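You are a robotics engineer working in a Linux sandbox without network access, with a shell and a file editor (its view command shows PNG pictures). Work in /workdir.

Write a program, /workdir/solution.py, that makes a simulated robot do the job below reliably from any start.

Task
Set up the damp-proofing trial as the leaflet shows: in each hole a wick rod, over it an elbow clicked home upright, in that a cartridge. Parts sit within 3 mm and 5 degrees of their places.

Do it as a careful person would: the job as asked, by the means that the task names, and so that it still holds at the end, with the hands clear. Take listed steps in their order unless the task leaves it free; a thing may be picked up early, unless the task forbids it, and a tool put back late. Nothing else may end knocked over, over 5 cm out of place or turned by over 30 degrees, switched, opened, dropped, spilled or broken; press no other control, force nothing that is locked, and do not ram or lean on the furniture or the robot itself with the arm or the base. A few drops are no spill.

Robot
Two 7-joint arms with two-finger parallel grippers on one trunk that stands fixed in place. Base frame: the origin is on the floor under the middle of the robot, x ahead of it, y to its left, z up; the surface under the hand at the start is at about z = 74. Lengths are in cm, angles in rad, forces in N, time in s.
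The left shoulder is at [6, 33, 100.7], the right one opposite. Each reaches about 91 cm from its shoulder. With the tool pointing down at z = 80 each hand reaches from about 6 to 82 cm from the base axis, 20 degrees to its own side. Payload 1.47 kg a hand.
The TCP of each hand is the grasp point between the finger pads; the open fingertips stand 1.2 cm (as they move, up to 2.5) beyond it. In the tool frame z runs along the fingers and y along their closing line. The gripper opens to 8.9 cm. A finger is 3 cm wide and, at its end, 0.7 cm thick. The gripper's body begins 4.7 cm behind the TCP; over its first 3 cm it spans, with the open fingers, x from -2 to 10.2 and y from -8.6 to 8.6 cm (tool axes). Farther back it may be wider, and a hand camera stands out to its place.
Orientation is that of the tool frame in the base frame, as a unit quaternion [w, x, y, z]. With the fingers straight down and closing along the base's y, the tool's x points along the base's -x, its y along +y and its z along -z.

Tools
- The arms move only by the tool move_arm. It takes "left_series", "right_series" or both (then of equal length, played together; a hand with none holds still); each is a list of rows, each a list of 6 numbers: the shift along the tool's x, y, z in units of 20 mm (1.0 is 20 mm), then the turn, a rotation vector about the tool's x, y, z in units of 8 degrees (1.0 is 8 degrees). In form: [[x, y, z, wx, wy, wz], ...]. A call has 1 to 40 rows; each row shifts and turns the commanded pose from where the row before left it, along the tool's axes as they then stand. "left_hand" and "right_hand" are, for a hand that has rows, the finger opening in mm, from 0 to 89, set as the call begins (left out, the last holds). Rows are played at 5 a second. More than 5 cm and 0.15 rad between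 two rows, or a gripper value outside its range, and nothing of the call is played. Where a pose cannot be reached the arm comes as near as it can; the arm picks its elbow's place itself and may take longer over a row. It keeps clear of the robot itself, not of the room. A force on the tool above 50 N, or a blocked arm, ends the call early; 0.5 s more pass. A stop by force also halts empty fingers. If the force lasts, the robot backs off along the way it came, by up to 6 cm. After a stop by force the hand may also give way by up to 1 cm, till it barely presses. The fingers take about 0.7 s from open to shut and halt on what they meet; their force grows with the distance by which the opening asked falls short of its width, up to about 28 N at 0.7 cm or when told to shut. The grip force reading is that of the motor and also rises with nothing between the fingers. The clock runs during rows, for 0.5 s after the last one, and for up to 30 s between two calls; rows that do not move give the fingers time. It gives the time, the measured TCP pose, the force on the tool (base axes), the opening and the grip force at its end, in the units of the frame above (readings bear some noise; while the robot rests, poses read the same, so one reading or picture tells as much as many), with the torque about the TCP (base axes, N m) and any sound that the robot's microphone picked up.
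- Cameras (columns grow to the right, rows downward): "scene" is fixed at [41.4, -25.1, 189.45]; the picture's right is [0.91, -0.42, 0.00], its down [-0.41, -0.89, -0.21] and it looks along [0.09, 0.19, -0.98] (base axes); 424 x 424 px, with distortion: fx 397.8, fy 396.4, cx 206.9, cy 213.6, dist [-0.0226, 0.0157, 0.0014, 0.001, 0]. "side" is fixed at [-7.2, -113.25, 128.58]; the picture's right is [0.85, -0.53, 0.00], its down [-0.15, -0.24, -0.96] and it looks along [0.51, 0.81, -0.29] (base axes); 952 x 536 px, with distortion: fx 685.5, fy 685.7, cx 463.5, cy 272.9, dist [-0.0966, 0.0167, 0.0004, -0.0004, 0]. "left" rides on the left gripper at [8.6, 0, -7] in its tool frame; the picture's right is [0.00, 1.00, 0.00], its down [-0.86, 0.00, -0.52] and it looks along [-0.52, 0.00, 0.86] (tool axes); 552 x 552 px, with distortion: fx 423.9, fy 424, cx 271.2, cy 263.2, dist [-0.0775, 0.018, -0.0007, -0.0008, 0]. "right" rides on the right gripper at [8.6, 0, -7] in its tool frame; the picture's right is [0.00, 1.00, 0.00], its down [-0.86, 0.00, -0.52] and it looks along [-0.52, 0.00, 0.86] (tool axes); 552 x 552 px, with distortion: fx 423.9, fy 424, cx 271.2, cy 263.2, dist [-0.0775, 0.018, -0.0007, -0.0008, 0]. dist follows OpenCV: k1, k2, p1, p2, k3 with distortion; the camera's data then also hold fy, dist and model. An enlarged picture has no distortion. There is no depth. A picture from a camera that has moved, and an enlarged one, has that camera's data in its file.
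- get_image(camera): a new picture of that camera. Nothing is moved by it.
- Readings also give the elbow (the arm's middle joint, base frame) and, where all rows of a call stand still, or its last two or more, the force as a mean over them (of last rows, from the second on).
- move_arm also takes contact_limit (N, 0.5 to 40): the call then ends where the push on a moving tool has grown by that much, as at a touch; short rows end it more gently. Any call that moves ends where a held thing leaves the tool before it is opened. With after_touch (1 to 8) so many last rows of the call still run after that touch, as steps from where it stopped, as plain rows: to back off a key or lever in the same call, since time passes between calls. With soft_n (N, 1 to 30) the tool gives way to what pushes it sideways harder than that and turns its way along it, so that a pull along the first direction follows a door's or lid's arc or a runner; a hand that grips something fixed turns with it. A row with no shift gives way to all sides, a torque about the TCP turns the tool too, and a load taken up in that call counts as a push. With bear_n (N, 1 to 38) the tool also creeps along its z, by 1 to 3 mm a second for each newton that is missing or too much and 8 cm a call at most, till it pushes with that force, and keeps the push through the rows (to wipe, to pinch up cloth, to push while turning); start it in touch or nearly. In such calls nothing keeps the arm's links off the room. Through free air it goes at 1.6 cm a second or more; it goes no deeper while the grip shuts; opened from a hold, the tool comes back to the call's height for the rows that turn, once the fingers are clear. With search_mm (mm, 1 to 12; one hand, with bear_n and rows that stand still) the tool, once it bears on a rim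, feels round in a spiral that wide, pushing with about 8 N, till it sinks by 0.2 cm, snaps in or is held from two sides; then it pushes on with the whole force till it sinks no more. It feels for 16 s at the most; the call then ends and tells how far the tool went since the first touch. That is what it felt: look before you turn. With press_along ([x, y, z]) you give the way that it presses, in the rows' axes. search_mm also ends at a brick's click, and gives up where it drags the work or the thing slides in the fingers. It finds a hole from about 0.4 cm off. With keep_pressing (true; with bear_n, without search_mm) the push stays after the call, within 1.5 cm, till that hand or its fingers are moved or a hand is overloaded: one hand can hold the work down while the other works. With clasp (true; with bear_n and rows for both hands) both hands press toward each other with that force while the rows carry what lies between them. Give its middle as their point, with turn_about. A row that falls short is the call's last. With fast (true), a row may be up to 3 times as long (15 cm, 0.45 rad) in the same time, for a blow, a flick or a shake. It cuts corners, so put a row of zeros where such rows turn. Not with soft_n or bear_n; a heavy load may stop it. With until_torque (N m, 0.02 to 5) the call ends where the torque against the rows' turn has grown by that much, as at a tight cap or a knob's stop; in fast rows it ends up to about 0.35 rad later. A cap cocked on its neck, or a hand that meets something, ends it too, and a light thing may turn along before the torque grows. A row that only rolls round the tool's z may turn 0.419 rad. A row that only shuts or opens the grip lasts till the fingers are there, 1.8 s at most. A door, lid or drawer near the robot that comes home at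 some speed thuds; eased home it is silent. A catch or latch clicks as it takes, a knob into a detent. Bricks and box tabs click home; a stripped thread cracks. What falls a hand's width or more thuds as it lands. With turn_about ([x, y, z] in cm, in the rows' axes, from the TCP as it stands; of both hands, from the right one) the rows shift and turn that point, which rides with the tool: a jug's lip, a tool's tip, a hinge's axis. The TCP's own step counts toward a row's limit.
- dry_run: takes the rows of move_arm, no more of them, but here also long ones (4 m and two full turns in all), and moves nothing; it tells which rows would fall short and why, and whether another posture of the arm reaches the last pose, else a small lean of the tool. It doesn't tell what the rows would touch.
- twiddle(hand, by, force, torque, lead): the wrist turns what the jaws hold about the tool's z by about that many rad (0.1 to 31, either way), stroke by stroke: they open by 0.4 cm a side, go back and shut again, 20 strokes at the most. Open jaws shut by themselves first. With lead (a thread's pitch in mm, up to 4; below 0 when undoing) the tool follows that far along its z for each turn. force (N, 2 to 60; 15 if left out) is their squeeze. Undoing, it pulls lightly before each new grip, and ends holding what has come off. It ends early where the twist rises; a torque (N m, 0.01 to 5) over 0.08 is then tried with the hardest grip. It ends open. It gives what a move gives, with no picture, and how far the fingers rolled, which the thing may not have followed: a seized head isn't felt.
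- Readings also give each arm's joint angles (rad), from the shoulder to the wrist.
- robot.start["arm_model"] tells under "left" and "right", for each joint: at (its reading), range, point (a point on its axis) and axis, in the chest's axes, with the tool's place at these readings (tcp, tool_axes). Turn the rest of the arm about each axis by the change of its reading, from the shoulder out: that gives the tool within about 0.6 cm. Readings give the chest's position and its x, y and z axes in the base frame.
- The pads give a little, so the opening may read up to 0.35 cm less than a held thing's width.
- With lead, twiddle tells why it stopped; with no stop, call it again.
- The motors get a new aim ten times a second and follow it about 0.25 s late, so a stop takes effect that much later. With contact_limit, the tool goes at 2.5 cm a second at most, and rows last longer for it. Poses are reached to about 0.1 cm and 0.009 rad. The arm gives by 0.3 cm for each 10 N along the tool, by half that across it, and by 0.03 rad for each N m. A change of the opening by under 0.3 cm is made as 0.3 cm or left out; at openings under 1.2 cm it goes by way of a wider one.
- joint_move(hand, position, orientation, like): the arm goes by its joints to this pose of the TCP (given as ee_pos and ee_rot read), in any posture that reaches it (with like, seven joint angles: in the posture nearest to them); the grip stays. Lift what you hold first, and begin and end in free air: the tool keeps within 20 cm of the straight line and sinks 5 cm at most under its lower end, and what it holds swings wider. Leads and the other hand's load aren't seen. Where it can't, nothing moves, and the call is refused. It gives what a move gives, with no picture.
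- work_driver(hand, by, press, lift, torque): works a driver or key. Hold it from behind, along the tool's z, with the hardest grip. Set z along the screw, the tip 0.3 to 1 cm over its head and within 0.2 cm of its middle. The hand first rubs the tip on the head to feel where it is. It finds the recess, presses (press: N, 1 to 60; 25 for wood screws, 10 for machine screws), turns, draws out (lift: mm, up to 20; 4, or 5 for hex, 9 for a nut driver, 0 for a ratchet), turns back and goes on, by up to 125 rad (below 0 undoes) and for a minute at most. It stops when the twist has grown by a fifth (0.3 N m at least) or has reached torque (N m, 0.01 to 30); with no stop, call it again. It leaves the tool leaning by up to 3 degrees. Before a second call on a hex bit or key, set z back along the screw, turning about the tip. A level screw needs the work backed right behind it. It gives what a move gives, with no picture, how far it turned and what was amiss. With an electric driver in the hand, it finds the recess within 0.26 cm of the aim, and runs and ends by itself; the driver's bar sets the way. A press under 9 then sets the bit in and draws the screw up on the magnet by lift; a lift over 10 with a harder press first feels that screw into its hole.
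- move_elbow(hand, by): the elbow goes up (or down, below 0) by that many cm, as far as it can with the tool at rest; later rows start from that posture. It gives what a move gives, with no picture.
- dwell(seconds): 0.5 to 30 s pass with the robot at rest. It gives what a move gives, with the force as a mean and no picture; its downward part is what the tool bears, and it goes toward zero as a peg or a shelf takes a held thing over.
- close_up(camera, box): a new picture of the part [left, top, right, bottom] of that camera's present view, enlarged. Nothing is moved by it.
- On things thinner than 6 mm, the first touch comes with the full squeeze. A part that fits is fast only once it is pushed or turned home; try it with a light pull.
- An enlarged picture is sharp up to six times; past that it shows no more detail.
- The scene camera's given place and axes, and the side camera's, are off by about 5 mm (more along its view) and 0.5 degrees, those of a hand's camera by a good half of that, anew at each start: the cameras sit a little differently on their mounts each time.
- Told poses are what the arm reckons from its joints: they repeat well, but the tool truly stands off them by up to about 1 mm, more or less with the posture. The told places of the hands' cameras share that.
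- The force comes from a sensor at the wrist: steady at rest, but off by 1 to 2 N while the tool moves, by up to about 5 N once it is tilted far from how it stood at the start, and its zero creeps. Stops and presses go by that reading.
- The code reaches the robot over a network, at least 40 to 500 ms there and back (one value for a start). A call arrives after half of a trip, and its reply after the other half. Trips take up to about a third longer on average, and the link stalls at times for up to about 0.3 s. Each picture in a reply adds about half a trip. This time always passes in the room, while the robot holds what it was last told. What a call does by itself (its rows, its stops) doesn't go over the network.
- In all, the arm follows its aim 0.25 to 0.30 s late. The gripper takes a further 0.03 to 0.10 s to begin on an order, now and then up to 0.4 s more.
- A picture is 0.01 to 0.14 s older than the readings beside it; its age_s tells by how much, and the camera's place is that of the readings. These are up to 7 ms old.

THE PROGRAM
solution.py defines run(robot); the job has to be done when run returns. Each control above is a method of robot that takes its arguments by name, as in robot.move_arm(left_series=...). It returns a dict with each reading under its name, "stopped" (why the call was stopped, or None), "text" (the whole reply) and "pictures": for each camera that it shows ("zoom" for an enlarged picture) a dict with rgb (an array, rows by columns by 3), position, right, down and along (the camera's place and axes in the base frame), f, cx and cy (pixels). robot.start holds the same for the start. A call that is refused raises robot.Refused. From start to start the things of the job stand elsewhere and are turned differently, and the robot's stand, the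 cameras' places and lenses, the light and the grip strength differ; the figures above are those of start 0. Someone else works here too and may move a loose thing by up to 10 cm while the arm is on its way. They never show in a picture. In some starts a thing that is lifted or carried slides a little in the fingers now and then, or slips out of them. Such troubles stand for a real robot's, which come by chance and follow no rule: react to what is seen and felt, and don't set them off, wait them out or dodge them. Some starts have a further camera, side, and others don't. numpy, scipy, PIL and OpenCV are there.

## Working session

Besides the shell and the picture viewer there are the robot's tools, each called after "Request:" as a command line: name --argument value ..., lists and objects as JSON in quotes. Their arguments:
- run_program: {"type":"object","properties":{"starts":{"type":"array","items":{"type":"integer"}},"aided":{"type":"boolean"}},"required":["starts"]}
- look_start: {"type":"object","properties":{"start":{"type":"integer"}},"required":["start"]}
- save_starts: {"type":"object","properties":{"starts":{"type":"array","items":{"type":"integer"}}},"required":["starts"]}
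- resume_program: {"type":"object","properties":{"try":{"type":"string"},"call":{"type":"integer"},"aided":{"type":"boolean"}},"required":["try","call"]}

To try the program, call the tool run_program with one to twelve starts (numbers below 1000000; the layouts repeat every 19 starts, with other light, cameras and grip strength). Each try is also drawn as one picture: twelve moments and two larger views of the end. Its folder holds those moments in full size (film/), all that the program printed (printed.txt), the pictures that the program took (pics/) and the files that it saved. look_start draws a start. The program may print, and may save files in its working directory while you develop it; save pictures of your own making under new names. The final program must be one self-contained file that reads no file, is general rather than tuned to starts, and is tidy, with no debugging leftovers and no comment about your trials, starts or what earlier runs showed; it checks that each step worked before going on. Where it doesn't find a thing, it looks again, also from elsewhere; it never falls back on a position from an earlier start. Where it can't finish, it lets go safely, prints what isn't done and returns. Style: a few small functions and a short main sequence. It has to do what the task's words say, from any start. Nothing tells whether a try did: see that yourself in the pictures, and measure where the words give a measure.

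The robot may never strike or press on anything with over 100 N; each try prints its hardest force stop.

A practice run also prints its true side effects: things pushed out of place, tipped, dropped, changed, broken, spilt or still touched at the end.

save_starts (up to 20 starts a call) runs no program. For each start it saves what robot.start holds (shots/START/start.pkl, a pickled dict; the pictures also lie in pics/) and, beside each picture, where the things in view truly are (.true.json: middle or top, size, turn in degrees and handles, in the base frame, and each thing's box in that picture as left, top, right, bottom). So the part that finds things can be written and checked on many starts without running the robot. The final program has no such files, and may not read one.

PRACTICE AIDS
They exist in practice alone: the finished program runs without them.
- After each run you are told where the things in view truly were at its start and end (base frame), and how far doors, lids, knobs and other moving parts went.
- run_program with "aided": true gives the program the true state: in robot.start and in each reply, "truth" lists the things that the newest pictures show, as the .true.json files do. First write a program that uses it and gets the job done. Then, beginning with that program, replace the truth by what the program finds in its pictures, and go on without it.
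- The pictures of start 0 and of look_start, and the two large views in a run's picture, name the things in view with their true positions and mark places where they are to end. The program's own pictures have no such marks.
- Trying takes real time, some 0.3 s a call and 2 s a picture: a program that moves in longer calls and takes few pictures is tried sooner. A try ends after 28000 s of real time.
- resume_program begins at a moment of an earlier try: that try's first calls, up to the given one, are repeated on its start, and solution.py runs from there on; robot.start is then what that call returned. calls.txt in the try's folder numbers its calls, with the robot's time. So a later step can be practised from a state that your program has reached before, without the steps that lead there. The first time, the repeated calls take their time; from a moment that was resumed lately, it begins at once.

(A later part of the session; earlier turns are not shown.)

```bash
cd /workdir; cat src/d_kinds.py src/e_bench.py
```

```text
# ---------------------------------------------------------------- the kinds of things

class Kind:
    """What is known beforehand about one kind of thing."""

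    def __init__(self, name, shape, colour, girth, postures):
        self.name, self.shape, self.colour, self.girth, self.count = name, shape, colour, girth, 1
        self.skin = np.vstack([solid.skin(1.0) for solid in shape])
        self.middle = (self.skin.min(0) + self.skin.max(0)) / 2
        self.bulk = np.vstack([self.skin, 0.7 * self.middle + 0.3 * self.skin])
        self.size = np.ptp(self.skin, axis=0).max()
        self.postures = [shift(z=TABLE_Z) @ posture for posture, _ in postures]
        self.restings = [shift(z=TABLE_Z) @ spin("z", yaw) @ posture for posture, yaws in postures for yaw in yaws]


class Part(Kind):
    """A kind of thing that goes into the wall: where it sits, from where it comes and how it may be held."""

    def __init__(self, name, shape, girth, postures, rolls, seat, way_in, turns, force, slack, back, grips):
        super().__init__(name, shape, shape[0].colour, girth, postures)
        self.count, self.seat, self.way_in, self.grips = len(HOLES), seat, np.array(way_in, float), grips
        self.force, self.slack, self.back = force, slack, back
        self.turns = [spin("z", yaw) for yaw in turns]
        slants = Rotation.from_euler("yz", list(itertools.product(range(-84, 85, 12), FULL_TURN)), degrees=True).as_matrix()
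        self.attitudes = np.vstack([slants @ roll[:3, :3] for roll in rolls])


class Grip:
    """A point between the fingertips, laid on a point of the part; across is its place along their width."""

    def __init__(self, width, point, tilt, across=0.0, deeper=0.0, yaw=0.0, roll=0.0, cost=0.0, final=True):
        self.width, self.cost, self.final = width, cost, final
        self.pose = frame(point) @ spin("x", roll) @ hand_pose(yaw=yaw, tilt=tilt) @ shift(across, 0, deeper - fingertip(width))


HALF_TURN, FULL_TURN, QUARTERS = range(0, 180, 6), range(0, 360, 15), range(0, 360, 90)
rack = Kind("rack", RACK, "wood", 1.8, [(frame(), HALF_TURN)])
rest = Kind("wick rest", REST, "wood", 1.0, [(frame(), HALF_TURN)])
rod = Part(
    "wick rod", ROD, 0.4, [(shift(z=0.6), HALF_TURN), (shift(z=2.0), HALF_TURN)], [frame()],
    seat=shift(2.92), way_in=(10.8, 0, 0), turns=(0, 180), force=10, slack=0.5, back=(-5.7, 0, 0),
    grips=[Grip(1.2, (x, 0, z), tilt, 1.49, cost=cost + abs(x - 0.6) / 4, final=x + 0.6 * (tilt == 0) < 1)
           for z, tilt, cost in ((-0.75, 4, 0), (-0.35, 12, 0.1), (-0.36, 0, 0.5)) for x in (0.6, 0.9, 0.1, -1, -2.5, 2, 3.3)])
elbow = Part(
    "elbow", ELBOW, 0.8, [(shift(z=1.175), FULL_TURN), (shift(z=1.2) @ spin("x", 87), FULL_TURN),
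                          (shift(z=1.2) @ spin("x", -87), FULL_TURN), (shift(z=1.3) @ spin("y", -90), FULL_TURN)],
    [spin("x", roll) for roll in range(0, 360, 20)],
    seat=shift(-4.65), way_in=(6.2, 0, 0), turns=(0,), force=34, slack=0.7, back=(-1.35, 0, -0.3),
    grips=[Grip(2.35, (4.1, 0, -0.7), 4, 1.49)]
    + [Grip(2.7, (0, 0, 1.7), 0, yaw=yaw, cost=1, final=False) for yaw in range(0, 360, 30)]
    + [Grip(2.7, (0, 0, 2.5), tilt, yaw=yaw, cost=2, final=False) for yaw in (-90, 90) for tilt in (-45, 45)]
    + [Grip(2.35, (2.0, 0, 0.2), tilt, yaw=yaw, cost=2, final=False) for yaw, tilt in ((0, -45), (180, 45))]
    + [Grip(2.35, (2.0, 0, 0), 0, 0, 0.6, yaw, 180, cost=3, final=False) for yaw in (0, 180)]
    + [Grip(width, point, 0, 0, 0.55, yaw + half, roll, cost=3, final=False) for roll in (-90, 90) for half in (0, 180)
       for width, point, yaw in ((2.35, (3.2, 0, 0), 0), (2.7, (0, 0, 2.95), 90))])
cartridge = Part(
    "cartridge", CARTRIDGE, 1.5, [(frame(), [0]), (shift(z=2.1) @ ALONG_X, FULL_TURN)], [ALONG_X],
    seat=shift(-4.65, 0, 1.2), way_in=(0, 0, -5.5), turns=FULL_TURN, force=34, slack=1.5, back=(0, 0, 14.5),
    grips=[Grip(4.2, (0, 0, height), tilt, deeper=1, cost=abs(tilt) / 60 + cost)
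           for height, cost, tilts in ((11.7, 0, (0, 15, -15, 30, -33, 45, 60)), (9.0, 0.1, (45, 60)), (12.9, 0.6, (15, -15)))
           for tilt in tilts]
    + [Grip(4.2, (0, 0, height), tilt, deeper=1, cost=2 + abs(height - 9) / 4, final=False)
       for height in (9, 6.5, 12) for tilt in (90, -90, 120, -60)])
END_GRIP = Grip(1.2, (-3.9, 0, -0.6), 4, 1.49)
PARTS = (rod, elbow, cartridge)


# ---------------------------------------------------------------- what stands on the table

ON_TABLE, ANY_WAY = (1, 1, 0.02, 0.05, 0.05, 8), (1, 1, 1, 10, 10, 10)
Sight = collections.namedtuple("Sight", "pose match filled shown away")


class Thing:
    def __init__(self, kind, pose, seen_from=np.inf):
        self.kind, self.pose, self.seen_from = kind, pose, seen_from
        self.hole, self.match, self.setbacks, self.failed_grasps = None, 1.0, 0, []
        self.doubtful, self.propped = True, False

    def middle(self):
        return place(self.pose, self.kind.middle)


def overhead(views, colour, height):
    """A map of a colour on a level plane: one cell for each square centimetre of GROUND."""
    points = np.dstack([GROUND, np.full(GROUND.shape[:2], height)])
    return sum(view.read(view.colours[colour] * ~view.hidden, view.project(points)) for view in views)


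GROUND = np.dstack(np.meshgrid(np.arange(0, 121.0), np.arange(-100, 101.0), indexing="ij"))


def find_wall(views):
    """The pose of the middle of the wall's front foot, or None."""
    votes = np.minimum(*[np.clip(overhead(views, "red", z) - overhead(views, "teal", z), -1, 1)
                         for z in (TABLE_Z + 1, TABLE_Z + 13.5)])
    guesses = []
    for yaw in range(-45, 46, 3):
        stamp = np.zeros((61, 61), np.float32)
        footprint = place(spin("z", yaw), WALL[0].corners - (5, 0, 0))[:, 1::-1]
        cv2.fillConvexPoly(stamp, cv2.convexHull(np.round(0.96 * footprint + 30).astype(np.int32)), 1)
        score = cv2.filter2D(votes, -1, stamp / stamp.sum(), borderType=cv2.BORDER_CONSTANT)
        guesses.append((score.max(), *GROUND[np.unravel_index(score.argmax(), score.shape)], yaw))
    score, x, y, yaw = max(guesses)
    pose, share = fit([WALL], shift(x, y, TABLE_Z) @ spin("z", yaw) @ shift(-5), [(view, view.hidden) for view in views],
                      (3, 3, 0.01, 0.01, 0.01, 5), reaches=(20, 12, 8, 5, 3))
    return pose if score > 0.5 and share > 0.3 else None


def find_table(views):
    """The outline of the table top."""
    teal = cv2.morphologyEx((overhead(views, "teal", TABLE_Z) > 0.7).astype(np.uint8), cv2.MORPH_OPEN, np.ones((5, 5)))
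    count, labels, stats, middles = cv2.connectedComponentsWithStats(teal)
    ours = [n for n in range(1, count) if stats[n, cv2.CC_STAT_AREA] > 60 and abs(middles[n, 0] - 100) < 60]
    return cv2.convexHull(GROUND[np.isin(labels, ours)].astype(np.float32))


class Bench:
    """The wall, the table and every thing on it, kept up to date from pictures."""

    def __init__(self, wall, table):
        self.wall, self.table, self.things, self.patches = wall, table, [], []

    def all(self, kind):
        return [thing for thing in self.things if thing.kind is kind]

    def loose(self, kind):
        return [thing for thing in self.all(kind) if thing.hole is None]

    def missing(self):
        return sum(max(0, kind.count - len(self.all(kind))) for kind in PARTS)

    def inland(self, point):
        """How far a point lies from the table's edge."""
        return cv2.pointPolygonTest(self.table, (float(point[0]), float(point[1])), True)

    def room(self, poses, skin, ignore=()):
        """The least distance, up to 3 cm, between a moving skin and the wall or the things."""
        points, least = np.vstack([place(pose, skin) for pose in poses]), 3.0
        standing = [(thing.kind.shape, thing.pose) for thing in self.things if thing not in ignore]
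        for shape, pose in [(WALL, self.wall), (LEAFLET_STAND, self.wall)] + standing:
            corners = place(pose, np.vstack([solid.corners for solid in shape]))
            near = points[np.all((points > corners.min(0) - least) & (points < corners.max(0) + least), 1)]
            if len(near):
                least = min(least, gaps(shape, pose, near).min())
        return min(least, 2 * (points[:, 2].min() - TABLE_Z))

    def hiding(self, view, kind, pose, itself=None):
        """The pixels where something else stands in front of a thing."""
        eye, hidden = view.pose[:3, 3], view.hidden.copy()
        away = np.linalg.norm(place(pose, kind.middle) - eye)
        for other in self.things:
            nearer = np.linalg.norm(other.middle() - eye) < away or kind.colour == "wood"
            if other is not itself and other.kind.colour != "wood" and nearer:
                hidden |= view.cover(other.kind.shape, other.pose, 3)
        sight = eye + np.linspace(0.3, 0.93, 15)[:, None, None] * (place(pose, kind.skin[::3]) - eye)
        if gaps(WALL, self.wall, sight.reshape(-1, 3)).min() < -0.3:
            hidden |= view.cover(WALL, self.wall, 4)
        return hidden

    def examine(self, view, kind, pose, itself=None):
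        """Fit a thing to a picture."""
        hidden, freedom = self.hiding(view, kind, pose, itself), ON_TABLE
        shown = view.read(~hidden, view.project(place(pose, kind.skin))[None]).mean()
        if shown < 0.2:
            return Sight(pose, 0.0, 0.0, shown, np.inf)
        if kind is cartridge and pose[2, 2] > 0.99:
            freedom = (*freedom[:5], 0.01)
            pose = raised(pose, TABLE_Z + RACK_FLOOR * self.carries(rack, pose[:3, 3]) - pose[2, 3])
        pose, share = fit([kind.shape], pose, [(view, hidden)], freedom, frame(place(pose, kind.middle)))
        area = view.cover(kind.shape[:1], pose) & ~hidden
        colour = view.colours[kind.colour]
        if kind.colour == "wood":
            colour, share = np.maximum(colour, view.colours["pale"]) - view.colours["teal"], 1.5 * share
        filled = colour[area].mean() if area.any() else 0.0
        away = np.linalg.norm(place(pose, kind.middle) - view.pose[:3, 3]) / shown ** 2
        return Sight(pose, min(share, filled), filled, shown, away)

    def observe(self, views):
        """Follow the known things in pictures, forget those that are gone and add new ones."""
        for kind, view in itertools.product((rack, rest, cartridge, elbow, rod), views):
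            for thing in self.loose(kind):
                if thing in self.things:
                    self.follow(view, thing)
            self.discover(view, kind)

    def follow(self, view, thing):
        kind, sight = thing.kind, self.examine(view, thing.kind, thing.pose, thing)
        closer = sight.away < 1.2 * thing.seen_from
        if kind in PARTS and sight.shown > 0.8 and sight.match < (0.92 if closer else 0.4):
            evidence, girth = self.unexplained(view, kind, thing)
            girth *= view.cover(kind.shape, thing.pose)
            if girth.max() > kind.girth:
                sight = self.identify(view, kind, girth, evidence, max(0.62, sight.match + 0.05), thing) or sight
        moved = gaps(kind.shape, thing.pose, place(sight.pose, kind.skin)).max() > 0.8
        if sight.match > 0.6 and (closer or sight.shown > 0.9 and moved):
            thing.pose, thing.seen_from, thing.doubtful = sight.pose, sight.away, thing.doubtful or moved
            for double in self.overlapping(kind, thing.pose, thing):
                self.things.remove(double)
        if sight.shown > 0.6:
            thing.match = sight.match
            gone = sight.match < 0.4 and sight.filled < (0.6 if sight.shown > 0.85 else 0.3)
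            if gone or not (thing.propped or self.possible(kind, thing.pose)):
                self.things.remove(thing)

    def unexplained(self, view, kind, itself=None):
        """How well each pixel shows a kind's colour with no known thing there, and how deep it lies in such a patch."""
        known = view.hidden | view.cover(LEAFLET_STAND, self.wall, 3)
        for thing in self.things:
            if thing is not itself and (thing.kind.colour != "wood" or kind.colour == "wood"):
                known |= view.cover(thing.kind.shape, thing.pose, 3)
        colour = view.colours[kind.colour]
        evidence = (colour - view.colours["teal"] if kind.colour == "wood" else 2 * colour - 1) * ~known
        return evidence, cv2.distanceTransform((evidence > 0.2).astype(np.uint8), cv2.DIST_L2, 3) * self.pixel_size(view)

    def discover(self, view, kind):
        """Try to explain each patch of a kind's colour that no known thing accounts for."""
        evidence, girth = self.unexplained(view, kind)
        for _ in range(12):
            if girth.max() < kind.girth:
                break
            sight = self.identify(view, kind, girth, evidence, 0.62 if len(self.all(kind)) < kind.count else 0.8)
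            seed = cv2.minMaxLoc(girth)[3]
            if not sight and kind in PARTS:
                self.patches.append((girth.max() / kind.girth, kind, view.spot(seed, TABLE_Z + 3)))
            cv2.circle(girth, seed, int(max(2.0, 2 * kind.girth) / self.pixel_size(view)[seed[::-1]]), 0, -1)
            if sight:
                self.things.append(Thing(kind, sight.pose, sight.away))
                explained = view.cover(kind.shape, sight.pose, 3)
                evidence[explained], girth[explained] = 0, 0

    def pixel_size(self, view):
        """The width of each pixel on the table, in cm; nothing where it does not show the table."""
        if view.sizes is None:
            rows, columns = np.indices(view.hidden.shape)
            fall = np.dstack([columns, rows, np.ones_like(rows)]) @ (view.pose[:3, :3] @ np.linalg.inv(view.lens))[2]
            sizes = (view.pose[2, 3] - TABLE_Z) / np.maximum(-fall, 0.05) / view.lens[0, 0]
            points = [(*corner, z) for corner in self.table[:, 0] for z in (TABLE_Z, TABLE_Z + 10)]
            over_table = view.cover([Solid(frame(), points, (0, 0, 0), 0, None)], frame())
            view.sizes = (sizes * (sizes < 0.2) * over_table).astype(np.float32)
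        return view.sizes

    def identify(self, view, kind, girth, evidence, needed, itself=None):
        """The sight of a thing that best explains the thickest patch, if any matches well enough."""
        best, guesses = None, guess_poses(view, kind, np.array(cv2.minMaxLoc(girth)[3]), evidence)
        for pose in itertools.islice(filter(functools.partial(self.possible, kind), guesses), 4):
            sight = self.examine(view, kind, pose, itself)
            plausible = self.possible(kind, sight.pose) and not self.overlapping(kind, sight.pose, itself)
            if sight.match > needed and sight.shown > (0.3 if kind is cartridge else 0.55) and plausible:
                best, needed = sight, sight.match + 0.05
        return best

    def locate(self, views, kind, near, itself=None):
        """Find a part near a point from several views, however it may lie."""
        def gauged(pose, freedom):
            hidden = [(view, self.hiding(view, kind, pose, itself)) for view in views]
            return fit([kind.shape], pose, hidden, freedom, frame(place(pose, kind.middle)), (16, 10, 6, 4, 3, 3))

        guesses = carve_poses(views, [self.unexplained(view, kind, itself)[0] for view in views], kind, near)
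        pose, share = max([gauged(guess, ANY_WAY) for guess in guesses] + [(None, 0)], key=lambda guess: guess[1])
        resting, resting_share = gauged(itself.pose, ON_TABLE) if itself else (None, 0)
        if itself:
            itself.doubtful = False
        if resting_share > max(0.6, share - 0.07):
            itself.pose, itself.seen_from = resting, 36.0
        elif share > 0.6 and not self.overlapping(kind, pose, itself):
            thing = itself or Thing(kind, pose)
            thing.pose, thing.seen_from, thing.doubtful, thing.propped = pose, 36.0, False, True
            self.things += [thing] * (itself is None)

    def overlapping(self, kind, pose, itself=None):
        """The known things of a kind that already fill some of this room."""
        near = [other for other in self.loose(kind) if other is not itself and distance(other.pose, pose) < kind.size]
        return [other for other in near if gaps(kind.shape, other.pose, place(pose, kind.bulk)).min() < -0.3]

    def carries(self, kind, point):
        """Whether a point lies over a thing of this kind."""
        return any(gaps(kind.shape, thing.pose, [(*point[:2], TABLE_Z)]).min() < 0.5 for thing in self.all(kind))

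    def possible(self, kind, pose):
        """Whether a thing could rest like this."""
        middle, skin = place(pose, kind.middle), place(pose, kind.skin)
        if self.inland(middle) < 0.5 or gaps(WALL + LEAFLET_STAND, self.wall, skin).min() < -1:
            return False
        if kind is rod and self.all(rest):
            return self.carries(rest, middle) == (middle[2] > TABLE_Z + 1.3)
        return True


def guess_poses(view, kind, seed, evidence):
    """Resting poses of a thing that cover a pixel, those that agree best with the evidence first."""
    away = np.linalg.norm(view.spot(seed, TABLE_Z + kind.middle[2]) - view.pose[:3, 3])
    scale = 44 * away / (kind.size * view.lens[0, 0])
    lens = np.float32([[scale, 0, 64 - scale * seed[0]], [0, scale, 64 - scale * seed[1]]])
    window = cv2.warpAffine(cv2.GaussianBlur(evidence, (0, 0), 0.4 / scale), lens, (129, 129))
    guesses = []
    for resting in kind.restings:
        middle, pixel = place(resting, kind.middle), seed
        for _ in range(2):
            pose, stamp = frame(view.spot(pixel, middle[2]) - middle) @ resting, np.zeros((65, 65), np.float32)
            for solid in kind.shape:
                corners = 8 * (scale * (view.project(place(pose, solid.corners)) - pixel) + 32)
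                cv2.fillConvexPoly(stamp, cv2.convexHull(corners.astype(np.int32)), 1, shift=3)
            score = cv2.matchTemplate(window, stamp, cv2.TM_CCORR) - 1e4 * (1 - stamp[::-1, ::-1])
            pixel = seed + (np.array(cv2.minMaxLoc(score)[3]) - 32) / scale
        guesses.append((-score.max(), frame(view.spot(pixel, middle[2]) - middle) @ resting))
    return [pose for _, pose in sorted(guesses, key=lambda guess: guess[0])]


def carve_poses(views, evidences, kind, near):
    """Poses of a part that best fill the room which shows its colour in all views."""
    origin, count = np.r_[near[:2] - 14, TABLE_Z], (71, 71, 52)
    cells = origin + 0.4 * np.indices(count).reshape(3, count[0], -1).transpose(1, 2, 0)
    votes = sum(view.read(evidence, view.project(cells)) for view, evidence in zip(views, evidences)).reshape(count)
    labels, found = ndimage.label(votes > 1.3)
    if not found:
        return []
    lump = labels == 1 + np.bincount(labels.ravel())[1:].argmax()
    votes = ndimage.gaussian_filter(votes, 1)
    body = np.vstack([solid.skin(1.5) for solid in kind.shape if solid.colour == kind.colour])
    spokes = (body - body.mean(0)) @ kind.attitudes.transpose(0, 2, 1)
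    centres = np.argwhere(lump).mean(0) + list(itertools.product((-2, 0, 2), repeat=3))
    scores = np.array([ndimage.map_coordinates(votes, (centre + spokes / 0.4).T, order=0, cval=-3).mean(0) for centre in centres])
    return [frame(origin + 0.4 * centres[scores[:, n].argmax()], kind.attitudes[n]) @ frame(-body.mean(0))
            for n in np.argsort(-scores.max(0))[:14]]
```

```bash
cd /workdir; cat src/f_arm.py src/g_plan.py
```

```text
# ---------------------------------------------------------------- the arms

MAX_STRETCH = 63.5
TOUCH = "as much as was asked"


class Kinematics:
    """One arm's joints, to find out where it reaches and in which posture."""

    SWIVELS = np.array([-1.1, -0.8, -0.5, -0.25, 0.0, 0.3, 0.6])

    def __init__(self, start, name):
        model = start["arm_model"][name]
        chest = frame(start["chest position"], np.transpose(start["chest axes"]))
        self.rest, self.limits = np.array(model["at"]), np.array(model["range"])
        self.axes = np.array(model["axis"]) @ chest[:3, :3].T
        self.points = place(chest, model["point"])
        self.tool = chest @ frame(model["tcp"], np.transpose(model["tool_axes"]))
        self.side = 1 if name == "left" else -1

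    def forward(self, joints):
        """Tool places, axes and Jacobians for a batch of joint angles."""
        vectors = (joints - self.rest)[:, :, None] * self.axes
        turns = Rotation.from_rotvec(vectors.reshape(-1, 3)).as_matrix().reshape(-1, 7, 3, 3)
        turn, offset = np.tile(np.eye(3), (len(joints), 1, 1)), np.zeros((len(joints), 3))
        axes, points = np.zeros_like(vectors), np.zeros_like(vectors)
        for j in range(7):
            axes[:, j], points[:, j] = turn @ self.axes[j], turn @ self.points[j] + offset
            turn = turn @ turns[:, j]
            offset = points[:, j] - turn @ self.points[j]
        tcp = turn @ self.tool[:3, 3] + offset
        jacobian = np.concatenate([np.cross(axes, tcp[:, None] - points), 30 * axes], 2)
        return tcp, turn @ self.tool[:3, :3], jacobian.transpose(0, 2, 1)

    def stretch(self, pose):
        """Distance from the shoulder to the wrist; the straight arm spans 64.9 cm."""
        hub = place(pose, (0, 0, -24.7)) - self.points[0]
        along = hub @ pose[:3, 2]
        return float(np.hypot(along, np.linalg.norm(hub - along * pose[:3, 2]) - 7.6))

    def posture(self, pose):
        """Comfortable joint angles for a pose, or None."""
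        if self.stretch(pose) > MAX_STRETCH:
            return None
        bearing = np.radians(heading(place(pose, (0, 0, -20)) - self.points[0]))
        joints = np.tile([0, -0.2, 0, 1.7, 0, 1.4, 0.0], (len(self.SWIVELS), 1))
        joints[:, 2] = self.SWIVELS
        joints[:, 0] = -self.side * bearing - self.SWIVELS
        _, turn, jacobian = self.forward(joints)
        roll_axis = jacobian[:, 3:, 6] / 30
        joints[:, 6] = np.arctan2(np.sum(np.cross(turn[:, :, 0], pose[:3, 0]) * roll_axis, 1),
                                  turn[:, :, 0] @ pose[:3, 0])
        for _ in range(25):
            tcp, turn, jacobian = self.forward(joints)
            off = Rotation.from_matrix(pose[:3, :3] @ turn.transpose(0, 2, 1)).as_rotvec()
            error = np.c_[pose[:3, 3] - tcp, 30 * off]
            if np.abs(error).max() < 0.02:
                break
            jacobian[:, :, 2] = 0
            damped = jacobian @ jacobian.transpose(0, 2, 1) + 2 * np.eye(6)
            change = (jacobian.transpose(0, 2, 1) @ np.linalg.solve(damped, error[:, :, None]))[:, :, 0]
            joints += change / np.maximum(1, np.abs(change).max(1, keepdims=True) / 0.5)
        joints[:, 6] = (joints[:, 6] + np.pi) % (2 * np.pi) - np.pi
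        room = np.minimum(joints - self.limits[:, 0], self.limits[:, 1] - joints)
        cost = np.abs(self.SWIVELS + 0.2) + 4 * np.maximum(0, 0.4 - room.min(1))
        cost[(np.abs(error).max(1) > 0.1) | (room[:, :6].min(1) < 0.08)] = np.inf
        return np.clip(joints[cost.argmin()], *self.limits.T) if np.isfinite(cost.min()) else None

    def bearing(self, pose):
        return heading(pose[:3, 3] - self.points[0])

    def winding(self, pose):
        """The hand's turn about the vertical, from 0 to 360 degrees between the ends of the last joint's range."""
        return (heading(pose[:3, 1]) - 90 - self.bearing(pose)) % 360

    def strain(self, pose):
        """How awkward a pose is; infinite if it is of no use."""
        lean, stretch = np.degrees(np.arccos(np.clip(-pose[2, 2], -1, 1))), self.stretch(pose)
        if lean > 63 or abs(pose[2, 1]) > 0.55 or stretch > MAX_STRETCH:
            return np.inf
        return lean / 60 + 4 * abs(pose[2, 1]) + max(0, stretch - 55) / 6 + max(0, abs(self.winding(pose) - 180) - 140) / 60

    def within_reach(self, pose):
        """The pose, drawn toward the shoulder if it lies too far out."""
        back = (self.points[0] - pose[:3, 3]) * (1, 1, 0)
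        for _ in range(40):
            if self.stretch(pose) > MAX_STRETCH - 0.5:
                pose = frame(back / np.linalg.norm(back)) @ pose
        return pose

    def whole_turns(self, start, goal, last_joint=None):
        """The whole turns about the vertical that keep the last joint in its range between two poses."""
        begin = self.winding(start)
        if last_joint is not None:
            begin += 360 * round((180 + self.side * np.degrees(last_joint) - begin) / 360)
        ends = [end for end in self.winding(goal) + np.array([-360, 0, 360]) if abs(end - 180) < 186]
        needed = min(ends, key=lambda end: abs(end - begin)) - begin + self.bearing(goal) - self.bearing(start)
        return round((needed - np.degrees(turn_between(start, goal)[2])) / 360)


class Setback(Exception):
    """A step went wrong and has to be taken again."""


def insist(trouble):
    """Take any trouble, such as a move that ended early, as a setback."""
    if trouble:
        raise Setback(trouble)


class Arm(Kinematics):
    """One arm with its gripper and its camera."""

    def __init__(self, robot, name):
        super().__init__(robot.start, name)
        self.robot, self.name, self.reply = robot, name, robot.start
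        self.cast, self.mount, self.camera_error, self.wall, self.snapped = (0, 0), frame(), frame(), None, False
        self.aim, self.rest_pose = self.pose, hand_pose((24, 50 * self.side, 112), 90 * self.side)

    def read(self, what):
        return np.array(self.reply[f"{self.name}_{what}"], float)

    @property
    def pose(self):
        return frame(self.read("ee_pos"), Rotation.from_quat(np.roll(self.read("ee_rot"), -1)).as_matrix())

    @property
    def gap(self):
        return float(self.read("finger_gap"))

    @property
    def skin(self):
        return hand_skin(round(max(self.gap, 0), 1))

    @property
    def resting(self):
        return distance(self.pose, self.rest_pose) < 3

    def follow(self, way, **options):
        """Move along poses; tells why the move ended early, if it did."""
        for first in range(0, len(way), 40):
            start, piece = self.aim, way[first:first + 40]
            self.reply = self.robot.move_arm(**{f"{self.name}_series": rows_along(start, piece)}, **options)
            self.snapped |= "snap" in self.reply["text"]
            stop = self.reply["stopped"] or ("out of reach" if "out of reach" in self.reply["text"] else None)
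            self.aim = self.pose if stop else piece[-1]
            if stop and TOUCH in stop:
                line = [pose for a, b in zip([start] + piece, piece) for pose in between(a, b, 0.04)]
                self.aim = min([start] + line, key=functools.partial(distance, self.pose))
            if stop:
                return stop
        return None

    def go(self, pose, step=2.0, **options):
        return self.follow(between(self.aim, pose, step), **options)

    def slide(self, by, step=2.0, **options):
        return self.go(frame(by) @ self.aim, step, **options)

    def settle(self, pose):
        """Go to a pose in free air, and take out any clear miss."""
        if distance(self.aim, pose) > 0.02 or angle(self.aim, pose) > 0.1:
            insist(self.go(pose, 1.0))
        if distance(self.pose, pose) > 0.13 or angle(self.pose, pose) > 0.55:
            self.aim = self.pose
            insist(self.go(pose, 1.0))

    def jaws(self, opening):
        self.follow([self.aim] * 3, **{f"{self.name}_hand": 10 * opening})

    def can_follow(self, way):
        coarse = way[::-1][::-(-len(way) // 40)][::-1]
        reply = self.robot.dry_run(**{f"{self.name}_series": rows_along(self.aim, coarse)})
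        return "would fall short" not in reply["text"]

    def swing_to(self, pose):
        """Go by the joints to a pose in free air, in a comfortable posture."""
        joints = self.posture(pose)
        orientation = np.roll(Rotation.from_matrix(pose[:3, :3]).as_quat(), 1)
        like = {} if joints is None else {"like": joints.tolist()}
        try:
            self.reply = self.robot.joint_move(hand=self.name, position=pose[:3, 3].tolist(),
                                               orientation=orientation.tolist(), **like)
        except self.robot.Refused as refusal:
            raise Setback(str(refusal)) from refusal
        self.aim = self.pose if self.reply["stopped"] else pose
        insist(self.reply["stopped"])

    def photograph(self):
        return self.robot.get_image(camera=self.name)["pictures"][self.name]

    def view(self, picture, pose, gap):
        view = View(picture, camera_pose(picture) @ self.camera_error, self.cast)
        view.hidden = view.cover(fingers(gap, PADS + LINKS[:2]), pose, 3)
        return view

    def look(self):
        return self.view(self.photograph(), self.pose, self.gap)

    def calibrate(self, shots):
        """Find the camera's tint, and its true place from where the open fingers show in its pictures."""
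        picture, pose, gap = shots[0]
        self.cast = colour_cast([shot[0] for shot in shots])
        mount = self.mount = inverse(pose) @ camera_pose(picture)
        view = View({**picture, "rgb": np.max([shot[0]["rgb"] for shot in shots], 0)}, mount, self.cast)
        view.hidden[-70:] = True
        moved, share = fit([fingers(gap, PADS)], frame(), [(view, view.hidden)], (0.2, 0.2, 0.4, 0.17, 0.17, 0.17),
                           mount, reaches=(30, 20, 12, 8, 5, 3, 3))
        if share > 0.5:
            self.camera_error = inverse(moved @ mount) @ mount


# ---------------------------------------------------------------- planning

HOVER, LIFT, SAG = 7.0, 2.5, 2.2


def back_off(pose, by):
    return pose @ shift(z=-by)


def routes(bench, arm, start, goal, skin, ignore=(), last_joint=None):
    """Clear ways between two poses, the low and straight ones first."""
    if bench.room([goal], skin, ignore) < 0.1:
        return
    turns = arm.whole_turns(start, goal, last_joint)
    tight = min(1.0, bench.room([start, goal], skin, ignore) - 0.1)
    middle = (start[:3, 3] + goal[:3, 3]) / 2
    detours = (None, middle - (12, 0, 0), (start[0, 3], goal[1, 3]), (goal[0, 3], start[1, 3]))
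    overhung = bench.room(between(start, raised(start, 8), 1.0), skin, ignore) < tight
    starts = [start, frame(-6 * bench.wall[:3, 0]) @ start][:1 + overhung]
    for out, rise, detour in itertools.product(starts, (0, 2.5, 5, 8, 12, 16, 20, 24), detours):
        height = max(start[2, 3], goal[2, 3]) + rise
        first, last = [arm.within_reach(raised(pose, height - pose[2, 3])) for pose in (out, goal)]
        across = between(first, last, roll=turns)
        if detour is not None:
            bend = np.interp(np.linspace(0, 1, len(across) + 1)[1:], (0, 0.5, 1), (0, 1, 0))
            aside = np.r_[detour[:2] - (first[:2, 3] + last[:2, 3]) / 2, 0]
            across = [frame(aside * part) @ pose for part, pose in zip(bend, across)]
            across = [pose for a, b in zip([first] + across, across) for pose in between(a, b)]
        ends = between(start, out, 1.0)[:-1] + between(out, first, 2.0), between(last, goal, 2.0)
        if (max(map(arm.stretch, across)) < MAX_STRETCH and bench.room(across, skin, ignore) > 1.0
                and bench.room(ends[0] + ends[1], skin, ignore) > tight
                and bench.room([raised(pose, -SAG) for pose in across], skin, ignore) > 0):
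            yield ends[0] + [first] + across + [last] + ends[1]


class Stance:
    """The hand at one end of a move; turn tells which way round it holds a part that looks the same both ways."""

    def __init__(self, bench, arm, grip, turn, pose, passes, ignore):
        self.bench, self.arm, self.grip, self.turn, self.pose = bench, arm, grip, turn, pose
        self.passes, self.ignore, self.cost, self.winding = passes, ignore, arm.strain(pose), arm.winding(pose)
        self.misses = 0

    def opening(self):
        """How wide the fingers have room to open; None if the hand has no room or reach."""
        poses, width = self.passes(), self.grip.width
        if max(map(self.arm.stretch, poses)) > MAX_STRETCH + 0.5:
            return None
        shut = self.bench.room([self.pose], hand_skin(width), self.ignore)
        for opening, margin in ((width + 2.0, min(0.55, shut - 0.05)), (width + 1.0, 0.25)):
            if shut > 0.25 and self.bench.room(poses, hand_skin(round(opening, 1)), self.ignore) > margin:
                return opening if self.arm.posture(self.pose) is not None else None
        return None


class Goal:
    """Where a part is to go: into a hole, given as its pose, or onto the table."""

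    def __init__(self, bench, kind, pose, hole=None):
        self.bench, self.kind, self.pose, self.hole = bench, kind, pose, hole
        self.way_in = np.array([0, 0, -LIFT]) if hole is None else bench.wall[:3, :3] @ kind.way_in
        self.direction = self.way_in / np.linalg.norm(self.way_in)

    def ready(self, hand):
        """The hand's pose just before the part goes in."""
        return frame(-self.way_in) @ hand

    def deepest(self, hand):
        """The hand's pose with the part home, or as far in as the fingers may go."""
        if self.hole is None or self.kind is not rod:
            return hand
        tips = place(inverse(self.bench.wall) @ hand, hand_skin(1.2))
        return frame(-self.direction * max(0, tips[tips[:, 2] < 14.5, 0].max() + 0.5)) @ hand

    def passes(self, hand):
        end = self.deepest(hand)
        return between(self.ready(hand), end) + [self.ready(hand), back_off(end, 4)]

    def stances(self, arm, grip, ignore):
        ignore = ignore + [thing for thing in self.bench.things if self.hole is not None and thing.hole == self.hole]
        turns = self.kind.turns if self.kind is cartridge else [frame()]
        hands = [self.pose @ turn @ grip.pose for turn in turns]
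        stances = [Stance(self.bench, arm, grip, turn, self.deepest(hand), functools.partial(self.passes, hand), ignore)
                   for turn, hand in zip(turns, hands)]
        return [stance for stance in stances if np.isfinite(stance.cost)]


class Move:
    """One arm's way of taking a thing to a goal."""

    def __init__(self, thing, goal, pick, drop, cost):
        self.thing, self.goal, self.pick, self.drop, self.cost = thing, goal, pick, drop, cost
        self.bench, self.arm, self.grip, self.kind = pick.bench, pick.arm, pick.grip, thing.kind
        self.held = inverse(self.grip.pose)

    def skin(self):
        """The hand's skin together with that of the part it holds."""
        return np.vstack([hand_skin(self.grip.width), place(self.held, self.kind.skin)])

    def target(self):
        """The part's last pose, as this arm reckons."""
        as_gauged = frame() if self.goal.hole is None or self.arm.wall is None else self.arm.wall @ inverse(self.bench.wall)
        return as_gauged @ self.goal.pose @ self.drop.turn

    def hand(self):
        """The hand's pose with the part at its goal."""
        return self.target() @ inverse(self.held)

    def in_hand(self):
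        return -0.4 < self.arm.gap - self.grip.width < 0.3

    def works(self):
        if self.pick.misses > 1 or self.pick.opening is None or self.drop.opening is None:
            return False
        start, end = raised(self.pick.pose, LIFT), self.goal.ready(self.hand())
        way = next(routes(self.bench, self.arm, start, end, self.skin(), self.drop.ignore), None)
        self.pick.misses += way is None
        return way is not None


def approach(pose):
    return [back_off(pose, by) for by in (0, 1.5, 3, 5, HOVER)]


def picks_of(bench, arms, thing):
    """The ways to take hold of a thing, by arm and grip."""
    picks = {}
    for arm, grip in itertools.product(arms, thing.kind.grips):
        hands = [thing.pose @ turn @ grip.pose for turn in thing.kind.turns]
        stances = [Stance(bench, arm, grip, turn, hand, functools.partial(approach, hand), [thing])
                   for turn, hand in zip(thing.kind.turns, hands)]
        picks[arm, grip] = [stance for stance in stances if np.isfinite(stance.cost) and sum(
            distance(stance.pose, failed) < 1.5 and angle(stance.pose, failed) < 40 for failed in thing.failed_grasps) < 2]
    return picks


def best_move(picks, goal, favourite=None):
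    """The easiest move that works, given the picks of each thing."""
    moves = []
    for thing in picks:
        for (arm, grip), stances in picks[thing].items():
            if stances and (grip.final or goal.hole is None):
                base = grip.cost + distance(thing.pose, goal.pose) / 80 + thing.setbacks + 0.3 * (arm is not favourite)
                moves += [Move(thing, goal, pick, drop, base + pick.cost + drop.cost + abs(pick.winding - drop.winding) / 300)
                          for drop in goal.stances(arm, grip, [thing]) for pick in stances]
    return next((move for move in sorted(moves, key=lambda move: move.cost) if move.works()), None)


def in_the_way(bench, point, margin=0):
    """Whether something tall here would hinder the hands at the rods and the holes."""
    x, y, _ = place(inverse(bench.wall), point)
    return x < margin and abs(y) < 30 + margin


def free_spots(bench, thing, near, keep_off):
    """Places on the table, well apart, where a thing has room to stand; the handiest first."""
    column = np.array([(0, 0, z) for z in (2, 5, 9, 13)], float) + (0, 0, TABLE_Z)
    others = [other for other in bench.things if other is not thing]
    rated = []
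    for x, y in itertools.product(np.arange(-24, 20, 2.0), np.arange(-60, 61, 2.0)):
        spot = place(bench.wall, (x, y, 0)) * (1, 1, 0)
        behind = x > -6 and abs(y) < 34
        if behind or bench.inland(spot) < 6 or keep_off and in_the_way(bench, spot, 1.5):
            continue
        if keep_off and any(other.kind in (rod, elbow) and other.hole is None
                            and np.linalg.norm(other.middle()[:2] - spot[:2]) < 16 for other in others):
            continue
        room = min([gaps(other.kind.shape, other.pose, column + spot).min() for other in others
                    if np.linalg.norm(other.middle()[:2] - spot[:2]) < other.kind.size / 2 + 10] + [9.0])
        if room > 4:
            rated.append((np.linalg.norm(spot[:2] - near[:2]) - 4 * room - 2 * min(bench.inland(spot), 12), spot))
    spots = []
    for _, spot in sorted(rated, key=lambda pair: pair[0]):
        if all(np.linalg.norm(spot - other) > 5 for other in spots):
            spots.append(spot)
    return spots


def table_goals(bench, thing, spots, posture, yaws=(0,)):
    """Goals that leave a thing in a posture on one of these spots."""
    for spot, yaw in itertools.product(spots, yaws):
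        turned = frame(turn=bench.wall[:3, :3]) @ spin("z", yaw) @ posture
        pose = frame(spot - turned[:3, :3] @ thing.kind.middle * (1, 1, 0)) @ turned
        if bench.room([raised(pose, 0.7)], thing.kind.skin, [thing]) > 1:
            yield Goal(bench, thing.kind, pose)


def nearest_posture(thing):
    """The posture on the bare table that is most like the thing's present one."""
    if thing.kind is cartridge:
        return cartridge.postures[int(thing.pose[2, 2] < 0.7)]
    return max(thing.kind.postures, key=lambda posture: posture[2, :3] @ thing.pose[2, :3])


def move_aside(bench, arms, thing, onward=None, as_it_lies=False):
    """A move to a free spot: out of the way, or to where the thing can be taken on to a further goal."""
    picks, home = {thing: picks_of(bench, arms, thing)}, thing.pose
    if not any(stance.opening for stances in picks[thing].values() for stance in stances):
        return None
    near = thing.middle() if onward is None else place(onward.pose, (-12, 0, 0)) * 0.6 + thing.middle() * 0.4
    spots = free_spots(bench, thing, near, keep_off=onward is None)[:25]
    goals = (table_goals(bench, thing, spots[:12], nearest_posture(thing), QUARTERS) if as_it_lies
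             else table_goals(bench, thing, spots, thing.kind.postures[0]))
    for goal in goals:
        move = best_move(picks, goal)
        if move and onward is not None:
            thing.pose = goal.pose
            move = (best_move({thing: picks_of(bench, arms, thing)}, onward)
                    or as_it_lies and move_aside(bench, arms, thing, onward)) and move
            thing.pose = home
        if move:
            return move
    return None


def hemmed_in(bench, thing):
    """Whether a thing stands so near the wall that the parts on it would bar the way to it."""
    x, y, _ = place(inverse(bench.wall), thing.middle())
    return x > -12 and abs(y) < 29 and thing.setbacks < 4


def moves_toward(bench, arms, goal, favourite):
    """Moves that put a part into a hole or prepare for that, the most urgent first; None for each that fails."""
    for thing in sorted(bench.loose(cartridge), key=lambda thing: thing.pose[1, 3]):
        if goal.kind is not cartridge and in_the_way(bench, thing.middle()) and thing.setbacks < 4:
            yield move_aside(bench, arms, thing) or move_aside(bench, arms, thing, as_it_lies=True)
    things = sorted(bench.loose(goal.kind), key=lambda thing: distance(thing.pose, goal.pose) + 80 * thing.setbacks)
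    for group in ([thing for thing in things if hemmed_in(bench, thing) and goal.kind is not rod], things):
        yield best_move({thing: picks_of(bench, arms, thing) for thing in group}, goal, favourite)
        for thing in group:
            yield move_aside(bench, arms, thing, goal) or move_aside(bench, arms, thing, goal, as_it_lies=True)
    for thing, kind in itertools.product(things, PARTS):
        for other in bench.loose(kind):
            if kind is not goal.kind and np.linalg.norm(other.middle() - thing.middle()) < 15:
                yield move_aside(bench, arms, other)
```

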